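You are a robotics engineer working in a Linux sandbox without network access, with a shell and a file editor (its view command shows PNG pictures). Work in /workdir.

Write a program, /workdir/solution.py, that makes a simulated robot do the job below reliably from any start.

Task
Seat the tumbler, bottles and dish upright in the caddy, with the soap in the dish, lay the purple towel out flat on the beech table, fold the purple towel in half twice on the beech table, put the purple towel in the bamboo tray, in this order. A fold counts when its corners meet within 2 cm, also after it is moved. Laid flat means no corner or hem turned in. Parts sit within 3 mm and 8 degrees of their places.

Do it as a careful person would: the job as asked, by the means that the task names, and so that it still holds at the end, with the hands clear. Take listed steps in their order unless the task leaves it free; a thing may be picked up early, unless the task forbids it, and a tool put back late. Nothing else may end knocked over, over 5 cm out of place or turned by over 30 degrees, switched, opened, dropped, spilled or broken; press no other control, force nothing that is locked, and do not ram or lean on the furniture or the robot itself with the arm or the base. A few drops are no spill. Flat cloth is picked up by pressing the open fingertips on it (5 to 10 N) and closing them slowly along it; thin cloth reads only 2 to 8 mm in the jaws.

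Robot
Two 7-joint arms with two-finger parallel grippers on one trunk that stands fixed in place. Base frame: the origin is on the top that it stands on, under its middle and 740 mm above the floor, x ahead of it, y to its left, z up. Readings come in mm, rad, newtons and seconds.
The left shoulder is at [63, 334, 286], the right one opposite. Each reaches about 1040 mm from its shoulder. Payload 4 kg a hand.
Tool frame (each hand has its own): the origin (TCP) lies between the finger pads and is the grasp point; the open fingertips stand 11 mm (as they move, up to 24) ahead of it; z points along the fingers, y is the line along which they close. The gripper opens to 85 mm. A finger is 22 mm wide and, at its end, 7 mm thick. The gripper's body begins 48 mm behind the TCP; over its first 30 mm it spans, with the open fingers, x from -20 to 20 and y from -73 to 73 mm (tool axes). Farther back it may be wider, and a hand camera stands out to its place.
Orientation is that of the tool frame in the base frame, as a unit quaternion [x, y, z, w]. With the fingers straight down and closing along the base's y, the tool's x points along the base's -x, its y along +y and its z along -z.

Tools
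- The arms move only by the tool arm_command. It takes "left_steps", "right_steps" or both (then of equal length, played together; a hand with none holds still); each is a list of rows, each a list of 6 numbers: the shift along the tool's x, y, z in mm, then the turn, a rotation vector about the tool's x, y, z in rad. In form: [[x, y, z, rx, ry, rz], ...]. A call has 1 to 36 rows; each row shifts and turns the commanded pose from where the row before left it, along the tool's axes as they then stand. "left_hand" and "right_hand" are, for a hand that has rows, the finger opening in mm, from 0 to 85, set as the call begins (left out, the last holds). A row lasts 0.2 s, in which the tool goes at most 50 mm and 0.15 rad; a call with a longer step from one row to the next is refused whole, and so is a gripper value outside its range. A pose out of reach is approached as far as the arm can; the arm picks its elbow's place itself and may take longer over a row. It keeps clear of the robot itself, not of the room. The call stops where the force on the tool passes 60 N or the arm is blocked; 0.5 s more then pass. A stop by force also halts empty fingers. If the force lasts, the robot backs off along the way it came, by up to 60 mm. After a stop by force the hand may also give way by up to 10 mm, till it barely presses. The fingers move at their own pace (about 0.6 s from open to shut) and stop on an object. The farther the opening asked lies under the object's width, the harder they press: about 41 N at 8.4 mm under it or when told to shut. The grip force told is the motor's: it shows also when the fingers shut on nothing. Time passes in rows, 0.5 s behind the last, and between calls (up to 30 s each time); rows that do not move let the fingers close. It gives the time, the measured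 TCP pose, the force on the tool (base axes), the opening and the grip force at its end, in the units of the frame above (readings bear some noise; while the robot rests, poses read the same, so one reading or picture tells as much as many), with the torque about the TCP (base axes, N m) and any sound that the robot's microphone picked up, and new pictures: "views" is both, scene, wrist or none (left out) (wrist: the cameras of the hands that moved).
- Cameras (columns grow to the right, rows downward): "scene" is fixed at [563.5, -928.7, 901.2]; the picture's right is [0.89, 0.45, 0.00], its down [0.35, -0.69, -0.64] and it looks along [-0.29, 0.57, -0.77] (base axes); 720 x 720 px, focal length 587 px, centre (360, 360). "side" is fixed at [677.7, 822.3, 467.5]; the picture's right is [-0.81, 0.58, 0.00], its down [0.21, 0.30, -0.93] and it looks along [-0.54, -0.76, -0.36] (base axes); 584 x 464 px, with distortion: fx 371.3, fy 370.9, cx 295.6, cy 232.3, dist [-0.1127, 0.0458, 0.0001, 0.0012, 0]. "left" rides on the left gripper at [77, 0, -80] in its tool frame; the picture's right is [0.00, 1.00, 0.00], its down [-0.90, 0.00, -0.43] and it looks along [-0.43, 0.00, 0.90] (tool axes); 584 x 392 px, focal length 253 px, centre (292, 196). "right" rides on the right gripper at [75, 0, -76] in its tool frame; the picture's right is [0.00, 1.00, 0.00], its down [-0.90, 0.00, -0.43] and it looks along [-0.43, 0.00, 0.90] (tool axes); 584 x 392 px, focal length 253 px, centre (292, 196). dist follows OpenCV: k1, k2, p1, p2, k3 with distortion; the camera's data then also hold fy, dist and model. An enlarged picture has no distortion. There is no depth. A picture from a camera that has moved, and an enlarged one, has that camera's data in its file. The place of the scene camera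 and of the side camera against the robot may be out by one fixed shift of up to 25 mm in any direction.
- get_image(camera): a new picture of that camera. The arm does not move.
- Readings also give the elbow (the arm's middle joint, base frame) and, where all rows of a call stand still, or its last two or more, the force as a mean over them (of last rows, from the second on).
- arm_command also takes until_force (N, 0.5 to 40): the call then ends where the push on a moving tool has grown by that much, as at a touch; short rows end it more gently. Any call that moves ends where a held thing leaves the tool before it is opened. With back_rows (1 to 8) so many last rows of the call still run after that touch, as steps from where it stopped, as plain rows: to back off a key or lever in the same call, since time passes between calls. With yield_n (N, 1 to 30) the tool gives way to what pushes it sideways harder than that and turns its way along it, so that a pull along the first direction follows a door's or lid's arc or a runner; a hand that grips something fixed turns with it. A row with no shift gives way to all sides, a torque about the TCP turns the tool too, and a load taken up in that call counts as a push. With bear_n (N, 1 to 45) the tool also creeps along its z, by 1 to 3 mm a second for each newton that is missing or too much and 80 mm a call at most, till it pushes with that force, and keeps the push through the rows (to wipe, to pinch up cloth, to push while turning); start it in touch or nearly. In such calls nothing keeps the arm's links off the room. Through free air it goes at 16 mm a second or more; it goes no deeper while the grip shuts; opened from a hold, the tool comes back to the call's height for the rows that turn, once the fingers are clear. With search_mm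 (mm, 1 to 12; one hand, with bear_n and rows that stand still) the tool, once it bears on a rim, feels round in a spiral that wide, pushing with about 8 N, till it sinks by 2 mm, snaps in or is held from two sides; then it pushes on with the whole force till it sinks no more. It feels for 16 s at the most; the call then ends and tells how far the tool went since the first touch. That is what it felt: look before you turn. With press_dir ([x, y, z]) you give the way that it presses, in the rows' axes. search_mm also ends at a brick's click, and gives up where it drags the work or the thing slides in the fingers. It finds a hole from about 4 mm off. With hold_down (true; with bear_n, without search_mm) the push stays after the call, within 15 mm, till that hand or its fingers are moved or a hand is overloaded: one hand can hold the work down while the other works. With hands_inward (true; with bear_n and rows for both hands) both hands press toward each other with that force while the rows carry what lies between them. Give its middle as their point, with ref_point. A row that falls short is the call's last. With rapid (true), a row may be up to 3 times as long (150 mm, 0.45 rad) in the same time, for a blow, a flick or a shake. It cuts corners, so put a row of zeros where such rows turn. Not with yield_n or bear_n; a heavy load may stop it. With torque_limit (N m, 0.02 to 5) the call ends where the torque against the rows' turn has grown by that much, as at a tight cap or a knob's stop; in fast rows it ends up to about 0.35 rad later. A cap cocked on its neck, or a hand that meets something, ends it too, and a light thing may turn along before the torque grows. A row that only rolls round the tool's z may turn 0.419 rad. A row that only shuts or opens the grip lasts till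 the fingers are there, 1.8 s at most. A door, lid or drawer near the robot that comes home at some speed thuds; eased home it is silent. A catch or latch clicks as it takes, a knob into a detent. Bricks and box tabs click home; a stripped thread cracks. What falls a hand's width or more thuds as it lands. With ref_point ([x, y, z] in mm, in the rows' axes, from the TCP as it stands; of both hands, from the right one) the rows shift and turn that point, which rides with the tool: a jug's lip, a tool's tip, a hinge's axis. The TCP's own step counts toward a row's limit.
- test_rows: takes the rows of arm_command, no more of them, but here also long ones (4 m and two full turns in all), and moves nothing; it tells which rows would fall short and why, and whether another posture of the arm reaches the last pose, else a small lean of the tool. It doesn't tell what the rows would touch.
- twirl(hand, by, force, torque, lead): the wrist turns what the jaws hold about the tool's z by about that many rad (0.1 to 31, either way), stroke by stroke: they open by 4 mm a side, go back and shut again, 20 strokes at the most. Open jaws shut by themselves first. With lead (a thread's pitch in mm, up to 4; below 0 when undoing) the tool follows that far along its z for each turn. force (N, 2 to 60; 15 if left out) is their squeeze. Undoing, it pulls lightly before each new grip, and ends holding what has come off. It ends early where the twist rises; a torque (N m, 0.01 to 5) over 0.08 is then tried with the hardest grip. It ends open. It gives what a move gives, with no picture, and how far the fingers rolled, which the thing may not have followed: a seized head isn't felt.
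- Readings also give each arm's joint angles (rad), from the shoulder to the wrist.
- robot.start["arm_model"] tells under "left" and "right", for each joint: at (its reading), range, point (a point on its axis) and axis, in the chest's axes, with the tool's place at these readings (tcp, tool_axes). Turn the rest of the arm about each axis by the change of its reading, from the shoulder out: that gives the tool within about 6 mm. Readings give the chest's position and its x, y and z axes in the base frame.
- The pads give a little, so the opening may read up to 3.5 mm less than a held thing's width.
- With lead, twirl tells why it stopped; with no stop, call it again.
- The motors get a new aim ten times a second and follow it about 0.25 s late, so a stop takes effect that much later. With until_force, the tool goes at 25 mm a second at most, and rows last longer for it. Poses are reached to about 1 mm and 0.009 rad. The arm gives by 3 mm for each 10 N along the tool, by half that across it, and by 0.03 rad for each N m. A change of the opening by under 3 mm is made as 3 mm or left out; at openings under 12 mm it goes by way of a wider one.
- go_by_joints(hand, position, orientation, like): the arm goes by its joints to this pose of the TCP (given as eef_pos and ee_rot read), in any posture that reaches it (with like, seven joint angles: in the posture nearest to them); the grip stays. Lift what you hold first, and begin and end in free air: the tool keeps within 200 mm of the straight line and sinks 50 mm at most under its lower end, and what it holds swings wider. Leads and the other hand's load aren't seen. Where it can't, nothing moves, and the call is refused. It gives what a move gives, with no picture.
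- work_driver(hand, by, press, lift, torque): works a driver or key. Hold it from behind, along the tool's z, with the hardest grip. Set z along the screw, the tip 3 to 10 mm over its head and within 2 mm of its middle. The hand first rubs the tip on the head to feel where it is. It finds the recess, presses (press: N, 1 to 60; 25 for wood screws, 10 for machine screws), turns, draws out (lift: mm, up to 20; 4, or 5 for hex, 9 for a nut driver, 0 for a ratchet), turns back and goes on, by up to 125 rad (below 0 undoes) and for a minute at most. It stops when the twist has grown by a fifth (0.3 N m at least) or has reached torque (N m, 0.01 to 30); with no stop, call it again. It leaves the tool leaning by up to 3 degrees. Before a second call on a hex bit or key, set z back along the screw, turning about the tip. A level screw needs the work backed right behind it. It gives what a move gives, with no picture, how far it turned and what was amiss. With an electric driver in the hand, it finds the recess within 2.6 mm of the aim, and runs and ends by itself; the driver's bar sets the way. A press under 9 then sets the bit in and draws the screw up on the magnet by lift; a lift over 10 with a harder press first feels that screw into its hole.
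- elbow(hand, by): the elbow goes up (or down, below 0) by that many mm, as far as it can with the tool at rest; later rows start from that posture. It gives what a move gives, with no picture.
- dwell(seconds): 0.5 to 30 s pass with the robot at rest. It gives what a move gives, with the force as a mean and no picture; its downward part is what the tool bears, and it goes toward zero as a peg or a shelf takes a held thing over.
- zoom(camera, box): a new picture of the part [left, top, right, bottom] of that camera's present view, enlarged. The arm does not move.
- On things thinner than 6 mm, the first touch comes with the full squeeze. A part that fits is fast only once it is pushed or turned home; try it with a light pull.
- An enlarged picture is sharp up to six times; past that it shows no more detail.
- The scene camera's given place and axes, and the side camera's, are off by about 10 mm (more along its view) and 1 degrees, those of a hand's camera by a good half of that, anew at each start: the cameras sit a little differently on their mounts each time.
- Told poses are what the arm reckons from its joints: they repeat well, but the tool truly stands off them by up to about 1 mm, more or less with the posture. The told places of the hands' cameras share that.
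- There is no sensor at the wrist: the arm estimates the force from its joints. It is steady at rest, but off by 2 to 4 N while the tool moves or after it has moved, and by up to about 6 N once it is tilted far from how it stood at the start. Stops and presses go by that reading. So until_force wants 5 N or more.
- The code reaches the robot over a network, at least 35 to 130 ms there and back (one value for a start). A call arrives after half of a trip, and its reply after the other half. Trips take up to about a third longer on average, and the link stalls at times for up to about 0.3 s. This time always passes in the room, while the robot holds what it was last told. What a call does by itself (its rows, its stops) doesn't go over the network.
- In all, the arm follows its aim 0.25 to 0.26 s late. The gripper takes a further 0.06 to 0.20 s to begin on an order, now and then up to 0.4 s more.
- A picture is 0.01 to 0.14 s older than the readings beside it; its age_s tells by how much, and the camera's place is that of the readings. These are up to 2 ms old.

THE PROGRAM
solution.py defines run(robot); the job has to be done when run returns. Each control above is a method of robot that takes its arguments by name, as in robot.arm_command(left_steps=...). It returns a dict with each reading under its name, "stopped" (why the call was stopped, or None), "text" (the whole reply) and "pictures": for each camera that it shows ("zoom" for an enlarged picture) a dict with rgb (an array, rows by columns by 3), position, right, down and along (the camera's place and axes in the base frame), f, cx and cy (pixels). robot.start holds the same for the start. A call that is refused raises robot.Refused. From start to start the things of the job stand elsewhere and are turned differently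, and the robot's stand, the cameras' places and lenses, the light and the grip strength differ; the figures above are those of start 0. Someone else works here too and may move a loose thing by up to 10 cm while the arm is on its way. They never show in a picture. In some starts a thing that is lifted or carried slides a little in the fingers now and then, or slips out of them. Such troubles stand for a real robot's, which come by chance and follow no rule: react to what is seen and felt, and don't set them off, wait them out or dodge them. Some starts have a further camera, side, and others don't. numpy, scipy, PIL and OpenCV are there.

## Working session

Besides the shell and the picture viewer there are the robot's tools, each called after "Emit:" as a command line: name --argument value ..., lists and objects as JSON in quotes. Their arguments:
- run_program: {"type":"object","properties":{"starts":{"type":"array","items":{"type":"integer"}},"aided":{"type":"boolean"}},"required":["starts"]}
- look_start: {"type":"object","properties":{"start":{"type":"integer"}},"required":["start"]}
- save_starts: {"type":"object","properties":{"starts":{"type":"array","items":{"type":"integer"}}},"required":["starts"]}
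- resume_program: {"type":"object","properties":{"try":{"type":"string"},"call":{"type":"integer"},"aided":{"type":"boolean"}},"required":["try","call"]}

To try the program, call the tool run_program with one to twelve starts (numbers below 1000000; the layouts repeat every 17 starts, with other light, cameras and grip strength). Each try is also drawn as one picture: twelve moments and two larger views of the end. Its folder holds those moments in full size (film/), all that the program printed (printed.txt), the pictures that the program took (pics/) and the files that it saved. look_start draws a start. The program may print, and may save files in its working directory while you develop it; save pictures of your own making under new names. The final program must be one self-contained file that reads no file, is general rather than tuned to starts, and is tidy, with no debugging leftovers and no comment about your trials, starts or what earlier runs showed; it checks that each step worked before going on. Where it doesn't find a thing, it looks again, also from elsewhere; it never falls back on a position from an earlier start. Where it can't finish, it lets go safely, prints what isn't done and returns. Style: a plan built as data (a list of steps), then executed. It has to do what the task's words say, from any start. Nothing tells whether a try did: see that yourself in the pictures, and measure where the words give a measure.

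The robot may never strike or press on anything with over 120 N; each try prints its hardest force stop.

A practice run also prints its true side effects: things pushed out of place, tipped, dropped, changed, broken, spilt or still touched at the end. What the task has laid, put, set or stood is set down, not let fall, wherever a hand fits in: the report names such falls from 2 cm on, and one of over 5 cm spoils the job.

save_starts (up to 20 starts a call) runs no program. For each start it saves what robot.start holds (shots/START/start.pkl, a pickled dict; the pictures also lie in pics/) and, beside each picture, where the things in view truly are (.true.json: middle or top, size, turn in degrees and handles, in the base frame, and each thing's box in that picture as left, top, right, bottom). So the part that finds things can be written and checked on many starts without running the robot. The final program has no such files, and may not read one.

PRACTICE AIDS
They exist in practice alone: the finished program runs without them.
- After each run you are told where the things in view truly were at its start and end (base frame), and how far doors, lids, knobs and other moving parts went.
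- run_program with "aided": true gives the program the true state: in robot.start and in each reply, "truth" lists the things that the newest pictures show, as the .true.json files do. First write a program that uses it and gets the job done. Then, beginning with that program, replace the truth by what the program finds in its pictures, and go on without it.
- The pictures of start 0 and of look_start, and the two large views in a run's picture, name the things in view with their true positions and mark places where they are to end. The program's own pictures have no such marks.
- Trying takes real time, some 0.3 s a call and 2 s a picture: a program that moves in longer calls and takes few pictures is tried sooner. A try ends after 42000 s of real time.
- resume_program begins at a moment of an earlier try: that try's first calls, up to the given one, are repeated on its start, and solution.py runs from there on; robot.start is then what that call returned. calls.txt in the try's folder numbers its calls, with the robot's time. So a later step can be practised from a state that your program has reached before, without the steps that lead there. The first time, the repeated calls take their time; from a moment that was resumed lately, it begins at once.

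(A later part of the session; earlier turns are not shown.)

View /tmp/a.png

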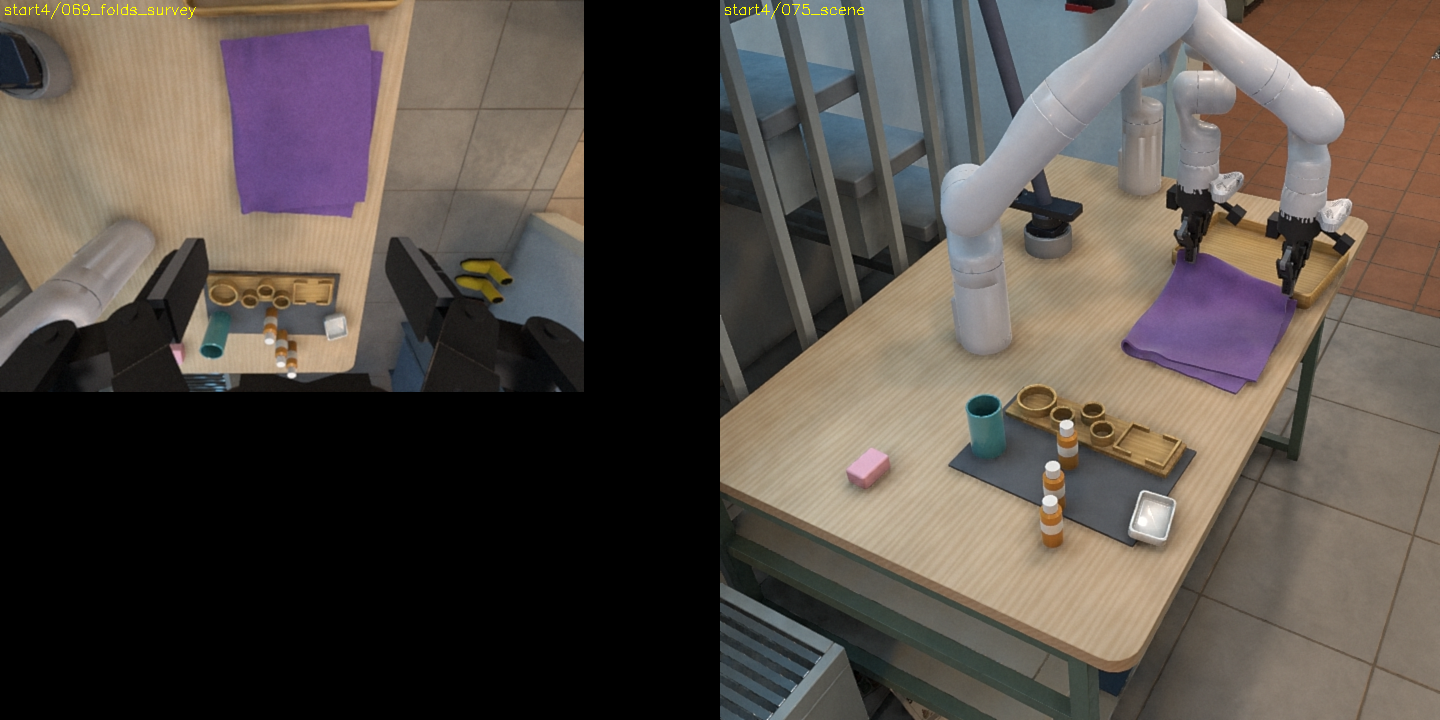

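```bash
cd /workdir; wc -l dev/*.py | tail -40; cat dev/p3_towel.py
```

```text
    62 dev/base0.py
   113 dev/base1.py
    20 dev/crop.py
    34 dev/dbg.py
    10 dev/ed.py
    59 dev/fake.py
     9 dev/last_surveys.py
    32 dev/ld.py
     8 dev/mk.py
    14 dev/mont.py
   265 dev/old_p1.py
   351 dev/old_p3.py
   452 dev/p1_core.py
   467 dev/p2_caddy.py
   234 dev/p2a_see.py
   543 dev/p3_towel.py
    15 dev/plan.py
    74 dev/x10.py
    70 dev/x11.py
    74 dev/x12.py
    31 dev/x13.py
    37 dev/x14.py
    89 dev/x18.py
    72 dev/x19.py
    86 dev/x8.py
    86 dev/x9.py
  3307 total

# ---------------------------------------------------------------- seeing the towel

TOWEL_LONG, TOWEL_SHORT, CLOTH = 497., 300., 4.

# A convex corner of an outline: where it is, its angle, its index on the outline and the directions of its sides.
Corner = namedtuple('Corner', 'point angle index sides')


class Edge(namedtuple('Edge', 'start end whole')):
    """A straight stretch of an outline, with the cloth on its left; `whole` if it is a full side of the towel."""

    @property
    def is_long(self):
        return length(self.end - self.start) > TOWEL_SHORT + 25


def cloth_mask(view):
    """The patch of purplish pixels that holds the most surely purple ones."""
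    red, green, blue = view.logs()
    sure = ndimage.binary_opening((red + blue - 2 * green > 0.3) & (blue > red - 0.05), iterations=2)
    likely = ndimage.binary_opening((red + blue - 2 * green > 0.22) & (blue > green - 0.02) & (red > green + 0.03))
    labels, _ = ndimage.label(sure | likely)
    areas = np.bincount(labels[sure], minlength=1)
    if areas.max() < 600:
        raise Trouble('the towel is not in view')
    return ndimage.binary_fill_holes(labels == areas.argmax())


def tip_ray(view, distance):
    """The line of sight to the middle of the lowest finger's length of a hanging cloth."""
    rays = view.ray(np.argwhere(cloth_mask(view))[:, ::-1])
    lowest = rays[np.argmin(rays[:, 2] / length(rays[:, :2]))]
    return unit(rays[length(rays - lowest) < 42 / distance].mean(axis=0))


def meeting_point(origins, rays):
    """The point nearest to some lines of sight, and its greatest distance from one of them."""
    aside = np.eye(3) - np.einsum('ni,nj->nij', rays, rays)
    point = np.linalg.solve(aside.sum(axis=0), np.einsum('nij,nj->i', aside, origins))
    return point, length(np.einsum('nij,nj->ni', aside, point - origins)).max()


class Outline:
    """The outline of the purple cloth in a view, taken as lying at the given height."""

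    SPACING = 2.

    def __init__(self, view, height=CLOTH):
        self.view, self.height = view, height
        contours, _ = cv2.findContours(cloth_mask(view).astype(np.uint8), cv2.RETR_EXTERNAL, cv2.CHAIN_APPROX_NONE)
        pixels = max(contours, key=len)[::-1, 0].astype(float)
        pixels = self._sharpened(ndimage.gaussian_filter1d(pixels, 1., axis=0, mode='wrap'))
        points = view.on_plane(pixels, height)[:, :2]
        if cross(points, np.roll(points, -1, axis=0)).sum() < 0:
            points = points[::-1]
        points = np.vstack([points, points[:1]])
        arc = np.r_[0, np.cumsum(length(np.diff(points, axis=0)))]
        self.points = np.array([np.interp(np.arange(0, arc[-1], self.SPACING), arc, c) for c in points.T]).T
        self.seen = view.clear(view.pixel(lifted(self.points, height)))
        moments = cv2.moments(self.points.astype(np.float32))
        self.area = moments['m00']
        self.middle = np.array([moments['m10'], moments['m01']]) / self.area

    def _sharpened(self, pixels):
        """Moves each outline pixel to where the colour changes most."""
        rgb = cv2.GaussianBlur(self.view.rgb.astype(np.float32), (0, 0), 0.8)
        tint = (rgb[..., 2] - rgb[..., 1]) / (rgb.sum(axis=2) + 30)
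        normal = across(unit(np.roll(pixels, -2, axis=0) - np.roll(pixels, 2, axis=0)))
        offsets = np.arange(-3, 3.1, 0.5)
        change = np.abs(np.gradient(sample(tint, pixels[:, None] + offsets[:, None] * normal[:, None]), axis=1)) ** 2
        shift = change @ offsets / (change.sum(axis=1) + 1e-9)
        return pixels + ndimage.gaussian_filter1d(shift, 1., mode='wrap')[:, None] * normal

    def along(self, index, start, stop):
        """Indices of the outline from `start` to `stop` mm past an index (before it, where negative)."""
        steps = np.arange(abs(start), abs(stop) + 1, self.SPACING) * np.sign(stop) / self.SPACING
        return (index + steps.astype(int)) % len(self.points)

    def inward(self, index, span=50):
        """The direction that halves the outline's angle at an index."""
        ends = self.points[[self.along(index, span, span)[0], self.along(index, span, -span)[0]]]
        back, ahead = unit(ends - self.points[index])[::-1]
        return direction(bearing(ahead) + (bearing(back) - bearing(ahead)) % 360 / 2)

    def depth(self, point):
        """How far inside the outline a point lies."""
        return cv2.pointPolygonTest(self.points.astype(np.float32), tuple(map(float, point)), True)

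    def corners(self, least, most):
        """Sharp convex corners with straight edges."""
        before, after = (np.roll(self.points, k, axis=0) - self.points for k in (12, -12))
        bend = np.degrees(np.arctan2(cross(after, before), np.sum(after * before, axis=1))) % 360
        found = []
        for index in np.flatnonzero((bend == ndimage.minimum_filter1d(bend, 25, mode='wrap')) & (bend < 135)):
            sides = [self.along(index, 8, reach) for reach in (50, -50)]
            if not all(self.seen[side].all() for side in sides):
                continue
            lines = [fit_line(self.points[side]) for side in sides]
            (p, u, rough_u), (q, v, rough_v) = lines
            angle = np.degrees(np.arccos(np.clip(u @ v, -1, 1)))
            if not least < angle < most or max(rough_u, rough_v) > 2.:
                continue
            point = p + u * cross(q - p, v) / cross(u, v)
            if length(point - self.points[index]) < 9:
                found.append(Corner(point, angle, index, (u, v)))
        return found

    def straight_run(self, index, way, tolerance=10.):
        """Where the outline stops running straight from an index, forward or back (way 1 or -1)."""
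        indices = self.along(index, 8, way * 540)
        for count in range(20, len(indices), 2):
            points = self.points[indices[:count]]
            chord = unit(points[-1] - points[0])
            if np.abs(cross(chord, points - points[0])).max() > tolerance or not self.seen[indices[count]]:
                break
        return self.points[indices[count - 6]]

    def edges(self):
        """The straight stretches that begin at a square corner and are long enough to hold the towel by."""
        corners, found = self.corners(75, 105), []
        for corner, way in product(corners, (1, -1)):
            end = self.straight_run(corner.index, way)
            mates = [c.point for c in corners if length(c.point - end) < 30]
            end = mates[0] if mates else end
            size = length(end - corner.point)
            whole = bool(mates) and min(abs(size - TOWEL_LONG), abs(size - TOWEL_SHORT)) < 15
            if size > 190:
                found.append(Edge(*(corner.point, end)[::way], whole))
        return found

    def rectangle(self):
        """The least rectangle round the outline: middle, direction of its side nearest to x, and its two sizes."""
        middle, sizes, angle = cv2.minAreaRect(self.points.astype(np.float32))
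        quarters = round(angle / 90)
        return np.array(middle), direction(angle - 90 * quarters), np.array(sizes[::-1] if quarters % 2 else sizes)

    def quadrangle(self):
        """Where the lines along the four sides meet: the rear right corner, then on round to the left."""
        middle, way, sizes = self.rectangle()
< truncated lines 209-368 >
...he towel that hangs from the other hand, and returns the distance between the grips."""
        arms, holder, side = self.arms, OTHER[hand], SIDE[hand]

        def sight(shift):
            arms.move({hand: level(hand, (HANG_X + shift, HANG_Y + 190 * side, TIP_HEIGHT + 55), 0)},
                      openings={hand: WIDE_OPEN}, rest=1)
            view = arms.view(hand)
            return view.origin, tip_ray(view, 270)

        for swing in (0, 0, 35, 35, -35, -35):
            if swing:
                self.carry({holder: level(holder, arms.position(holder), 180, swing=swing)}, rest=8)
            origin, ray = sight(0)
            rise = TIP_HEIGHT - origin[2] - ray[2] * (HANG_Y - origin[1]) / ray[1]
            lift = np.clip(arms.position(holder)[2] + (max(rise, -130) if rise < 25 else rise + 30), 470, HANG_HEIGHT + 40)
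            self.carry({holder: level(holder, (HANG_X, HANG_Y, lift), 180, swing=swing)}, rest=2)
            if rise < -130 and lift > 470:
                continue
            tip, miss = meeting_point(*map(np.array, zip(sight(-80), sight(80))))
            if miss > 12 or length(tip - (HANG_X, HANG_Y, TIP_HEIGHT)) > 150 or tip[2] < 200:
                continue
            arms.move({hand: [level(hand, tip + (0, back * side, 0), 0) for back in (110, 50, -5)]}, step=30)
            arms.grip({hand: 0})
            if self.holds(hand):
                return length(arms.position(hand) - arms.position(holder))
        raise Trouble('the hanging tip was not caught')

    def hand_over(self, hand, distance):
        """Both hands hold the towel: this one takes it up, and the other lets go."""
        arms, other, aside = self.arms, OTHER[hand], max(60., 0.25 * distance)
        self.carry({hand: [level(hand, (HANG_X, HANG_Y + aside * SIDE[hand], 520), 90),
                           level(hand, (HANG_X, HANG_Y, HANG_HEIGHT), 180)],
                    other: [level(other, (HANG_X, HANG_Y + aside * SIDE[other], 520), 90),
                            level(other, (HANG_X, HANG_Y + 1.6 * aside * SIDE[other], HANG_HEIGHT - 0.65 * distance), 0, 70)]})
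        arms.grip({other: WIDE_OPEN})
        arms.move({other: arms.pose(other)._replace(position=arms.position(other) - 50 * arms.axes(other)[:, 2])}, rest=3)

    def lay_diagonal(self, distance):
        """The hands hold opposite corners: the towel is drawn out and laid down doubled, which bares a short edge."""
        arms, angle = self.arms, 72
        line, ahead = direction(angle), direction(angle - 90)
        yaws = {LEFT: angle + 180, RIGHT: angle + 40}
        end = np.array([400, max(self.low + 80, -260)])
        self.carry({hand: arms.reachable(hand, (400, -20 + 0.36 * distance * SIDE[hand], 480), yaws[hand],
                                         lean=np.array([0., -35. * SIDE[hand]])) for hand in HANDS})

        def places(*stations):
            return {RIGHT: [arms.reachable(RIGHT, (*(end - back * ahead), z), yaws[RIGHT]) for back, z in stations],
                    LEFT: [arms.reachable(LEFT, (*(end - back * ahead + (distance - 8) * line), max(z, 70)), yaws[LEFT])
                           for back, z in stations]}
        self.carry(places((200, 420), (280, 350)), rest=3)
        self.carry(places((280, 290), (240, 235), (110, 110), (0, 42)))
        self.release([LEFT])

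    def lay_by_ear(self):
        """The right hand holds a corner of the doubled towel: the left takes the next one, and they lay the towel out."""
        arms, held = self.arms, self.arms.position(RIGHT)[:2]
        arms.move({LEFT: arms.reachable(LEFT, (*(held + (-90, 270)), 260), 270)}, openings={LEFT: WIDE_OPEN})
        ears = [corner for corner in Outline(arms.view(LEFT)).corners(70, 110)
                if 140 < length(corner.point - held) < TOWEL_SHORT + 10 and self.is_free(corner.point, 40)]
        if not ears:
            raise Trouble('no corner lies next to the held one')
        ear = min(ears, key=lambda corner: corner.point[0])
        along, inward = sorted(ear.sides, key=lambda side: side @ (ear.point - held))
        point = ear.point + 16 * along + HEM_INSET * inward
        hang = TOWEL_LONG - 50
        plan = self.plan_hold([point, point + 250 * along], 82, from_the_front(hang, FLAT_REAR + 45, self.flat_y), holding=RIGHT)
        for leg, hand in product((plan or [])[1:], HANDS):     # the pinch lies farther down the towel than the other grip
            leg[hand] = [offset(pose, -20 * SIDE[hand] * min(pose.position[2] / hang, 1) * UP) for pose in leg[hand]]
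        self.drape(plan, (-10, 0), holding=RIGHT)

    def open_up(self, outline, attempt):
        """A hanging towel ends in a corner, and one that hangs from a corner ends in the opposite one."""
        hand = OTHER[self.hang_from(outline, attempt)]
        distance = self.take_tip(hand)
        for _ in range(4):
            self.hand_over(hand, distance)
            hand = OTHER[hand]
            distance = self.take_tip(hand)
            if distance > 495:
                self.lay_diagonal(distance)
                return self.lay_by_ear()
        raise Trouble('no two opposite corners were caught')

    # ---- two hands side by side

    def abreast(self, stations, span, flips, tip=(0., 0.), pinching=False):
        """Paths for the fingertips of both hands; a station is the place midway and the bearing from right to left."""
        paths = {hand: [] for hand in HANDS}
        for point, height, angle in stations:
            line = direction(angle)
            for spread in range(0, 31, 5):
                poses = {hand: self.arms.reachable(hand, (*(point + SIDE[hand] * span / 2 * line), height),
                                                   angle + flips[hand], line if pinching else None,
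                                                   tip - SIDE[hand] * spread * line, FINGERTIP) for hand in HANDS}
                if arms_gap(poses) > 15:
                    break
            else:
                raise Trouble('the hands would touch')
            for hand, pose in poses.items():
                paths[hand].append(pose._replace(position=pose.position + 11 * np.sin(np.radians(length(pose.lean))) * UP))
        return paths

    def plan_abreast(self, span, *legs, holding=None):
        """Paths for legs of stations, each with its lean, with the hands turned as suits them best; None if none do."""
        plans = []
        for flips in ({LEFT: a, RIGHT: b + 20 * (holding == RIGHT)} for a, b in product((0, 180), repeat=2)):
            try:
                paths = [self.abreast(stations, span - 3 * (n > 0), flips, tip, n == 0) for n, (stations, tip) in enumerate(legs)]
            except Trouble:
                continue
            if holding and abs(wrap(paths[0][holding][0].yaw - self.arms.pose(holding).yaw)) > 90:
                continue
            poses = {hand: [pose for path in paths for pose in path[hand]] for hand in HANDS}
            twist = np.abs(np.unwrap([[last_joint(hand, p) for p in poses[hand]] for hand in HANDS], period=360)).max()
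            if twist < 160:
                plans.append((twist / 10 + sum(length(path[hand][-1].lean) for path in paths for hand in HANDS), paths))
        return min(plans, key=lambda plan: plan[0], default=(0, None))[1]

    def plan_hold(self, points, final, legs, thickness=CLOTH, holding=None, lift=100, tip=UPRIGHT):
        """Plans to pinch the towel across the line through two points and to carry it along legs of places, each leg
        with its lean; `final` is then the bearing from the right hand to the left."""
        first = final + wrap(2 * (bearing(points[1] - points[0]) - final)) / 2
        middle = np.mean(points, axis=0)
        legs = [([(np.array(place[:2]), place[2], final) for place in places], tip) for places, tip in legs]
        legs[0][0][:0] = [(middle, lift, first)] if lift else []
        down = [(middle, z, first) for z in (200, 50, thickness - 1)]
        return self.plan_abreast(length(points[1] - points[0]), (down, tip), *legs, holding=holding)

    def take(self, plan, opening=PINCH_OPENING, force=PINCH_FORCE, holding=None):
        """Carries out the first two legs of a plan: the pinch and the lift."""
        if plan is None:
            raise Trouble('the hands cannot take this hold')
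        if not holding:
            self.park_both()
        self.pinch({hand: path for hand, path in plan[0].items() if hand != holding}, opening, force)
        self.carry(plan[1], rest=3)

    def drape(self, plan, follow, opening=PINCH_OPENING, force=PINCH_FORCE, holding=None, parting=None):
        self.take(plan, opening, force, holding)
        self.carry(plan[2], step=30)
        self.release(HANDS, parting or opening + 10, follow)

    # ---- laying flat

    def hem_points(self, outline, edge, inset, opening):
        """The places nearest to an edge's ends where both fingers land on cloth that lies on the table."""
        along = unit(edge.end - edge.start)
        inward, points = across(along), []
        for end, way in ((edge.start, along), (edge.end, -along)):
            for distance in range(16, 130, 4):
                rim = outline.points[np.argmin(length(outline.points - end - distance * way)
                                               + 3 * np.abs((outline.points - end) @ way - distance))]
                point = rim + inset * inward
                fingers = [point + k * opening / 2 * inward for k in (-1, 1)]
                if outline.depth(fingers[1]) > 12 and all(self.is_free(f, 0) for f in fingers):
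                    points.append(point)
                    break
        return points if len(points) == 2 and length(points[1] - points[0]) > 165 else None

    def plan_lay(self, outline, edge, forward=False, inset=HEM_INSET, opening=PINCH_OPENING):
        """Plans to hang the towel from a short edge and lay it out with its length along x."""
        points, taken = self.hem_points(outline, edge, inset, opening), inset + opening / 2
        if points is None:
            return None
        along = unit(edge.end - edge.start)
        y = self.flat_y + np.sign(along[1]) * ((np.mean(points, axis=0) - (edge.start + edge.end) / 2) @ along)
        if forward:
            return self.plan_hold(points, 90, with_a_sweep(TOWEL_LONG - taken, (115, max(y, -80)), (590, y)))
        return self.plan_hold(points, 90, from_the_front(TOWEL_LONG - taken, FLAT_REAR + taken, y))

    def draw_back(self, edge):
        """Presses two fingertips on the towel near its rear edge and slides it into its place."""
        arms, along = self.arms, unit(edge.start - edge.end)
        down, back = {}, {}
        for hand in HANDS:
            start = (edge.start + edge.end) / 2 - 35 * across(along) + 100 * SIDE[hand] * along
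            end = np.array([FLAT_REAR + 35, self.flat_y + 100 * SIDE[hand]])
            last = arms.reachable(hand, (*end, CLOTH + 4), 180, lean=np.array([-15., 0.]), ahead=FINGERTIP)
            down[hand] = [last._replace(position=last.position + (*(start - end), rise)) for rise in (150, 40, 2)]
            back[hand] = np.r_[end - start, 0]
        self.park_both()
        arms.move(down, openings={hand: 0 for hand in HANDS})
        arms.grip({hand: 0 for hand in HANDS}, rows=2, bear_n=8)
        arms.move({hand: arms.pose(hand)._replace(position=arms.position(hand) + back[hand]) for hand in HANDS},
                  step=10, bear_n=8)
        self.rise(HANDS)

    @staticmethod
    def is_flat(outline):
        _, _, sizes = outline.rectangle()
        return (np.abs(sizes - (TOWEL_LONG, TOWEL_SHORT)).max() < 15 and outline.area > 0.96 * sizes.prod()
                and len(outline.corners(80, 100)) == 4 and outline.points[:, 0].max() < TABLE_FRONT + 25)

    # ---- folding

    def fold_lengthwise(self, outline):
        """Lifts the towel by its middle, so that it hangs doubled, and lays it down with the fold at the rear."""
        corners, hang = outline.quadrangle(), TOWEL_LONG / 2 - PINCH_OPENING / 2
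        right, left = (corners[0] + corners[1]) / 2, (corners[2] + corners[3]) / 2
        points = [right + 16 * unit(left - right), left - 16 * unit(left - right)]
        self.drape(self.plan_hold(points, 90, from_the_front(hang, 320, self.fold_y), lift=hang + 35), (-25, 0))

    def turn_over(self, near, far, thickness, inset, opening, force, brush):
        """Carries the edge between two near corners over onto two far ones, and brushes open the hem that the pinch
        has turned up; the corners at the first fold come first."""
        arms, takes = self.arms, opening / 2 - 2
        way = unit(np.mean(far - near, axis=0))
        line = unit(near[1] - near[0])
        points = near + inset * way + np.outer((28, -16), line)
        far = far - takes * way
        start, end = points.mean(axis=0), (far + points - near).mean(axis=0) - (2 * inset + takes) * way
        crease, radius = (start + end) / 2, length(end - start) / 2
        arc = [(*(crease - share * radius * np.cos(a) * way), share * radius * np.sin(a) + rise)
               for a, share, rise in zip(np.radians([30, 60, 90, 120, 150, 180]), (0.96, 0.92, 0.9, 0.93, 0.97, 1),
                                         np.linspace(thickness + 8, 3 * thickness + 10, 6))]
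        plan = self.plan_hold(points, bearing(far[0] - far[1]), [(arc[:3], UPRIGHT), (arc[3:], UPRIGHT)], thickness, lift=0,
                              tip=5 * way * (inset < opening / 2))
        self.take(plan, opening, force)
        shifts = []
        for hand, corner in zip(HANDS, far):
            seen = [c.point - corner for c in Outline(arms.view(hand), thickness).corners(65, 115)]
            shifts += [shift for shift in seen if length(shift) < 35]
        NOTE('shifts', *shifts, 'far', *far, 'end', end)
        shift = np.r_[np.mean(shifts, axis=0), 0] if shifts else np.zeros(3)
        self.carry({hand: [offset(pose, shift) for pose in path] for hand, path in plan[2].items()}, step=20)
        arms.grip({hand: WIDE_OPEN for hand in HANDS}, rows=3)
        LOOK(arms)
        sink = arc[-1][2] + FINGERTIP - finger_reach(WIDE_OPEN) - brush
        arms.move({hand: [offset(arms.pose(hand), (*(ahead * way), -sink)) for ahead in (0, WIDE_OPEN / 2 + inset + takes)]
                   for hand in HANDS}, step=12)
        LOOK(arms)
        self.rise(HANDS)

    def put_in(self, outline, middle, along, opening=80, force=12):
        """Pinches the folded towel along its middle, and sets it down in the tray."""
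        arms, (start, way, _) = self.arms, outline.rectangle()
        plan = self.plan_hold([start - 85 * way, start + 85 * way], bearing(along),
                              [([(*middle, 100)], UPRIGHT), ([(*middle, 50), (*middle, 6 + 4 * CLOTH + 3)], UPRIGHT)], 4 * CLOTH + 2)
        self.take(plan, opening, force)
        self.carry(plan[2], step=12)
        arms.grip({hand: 0 for hand in HANDS}, rows=2, bear_n=6)
        arms.grip({hand: opening for hand in HANDS}, rows=4, bear_n=6)
        self.rise(HANDS)
```

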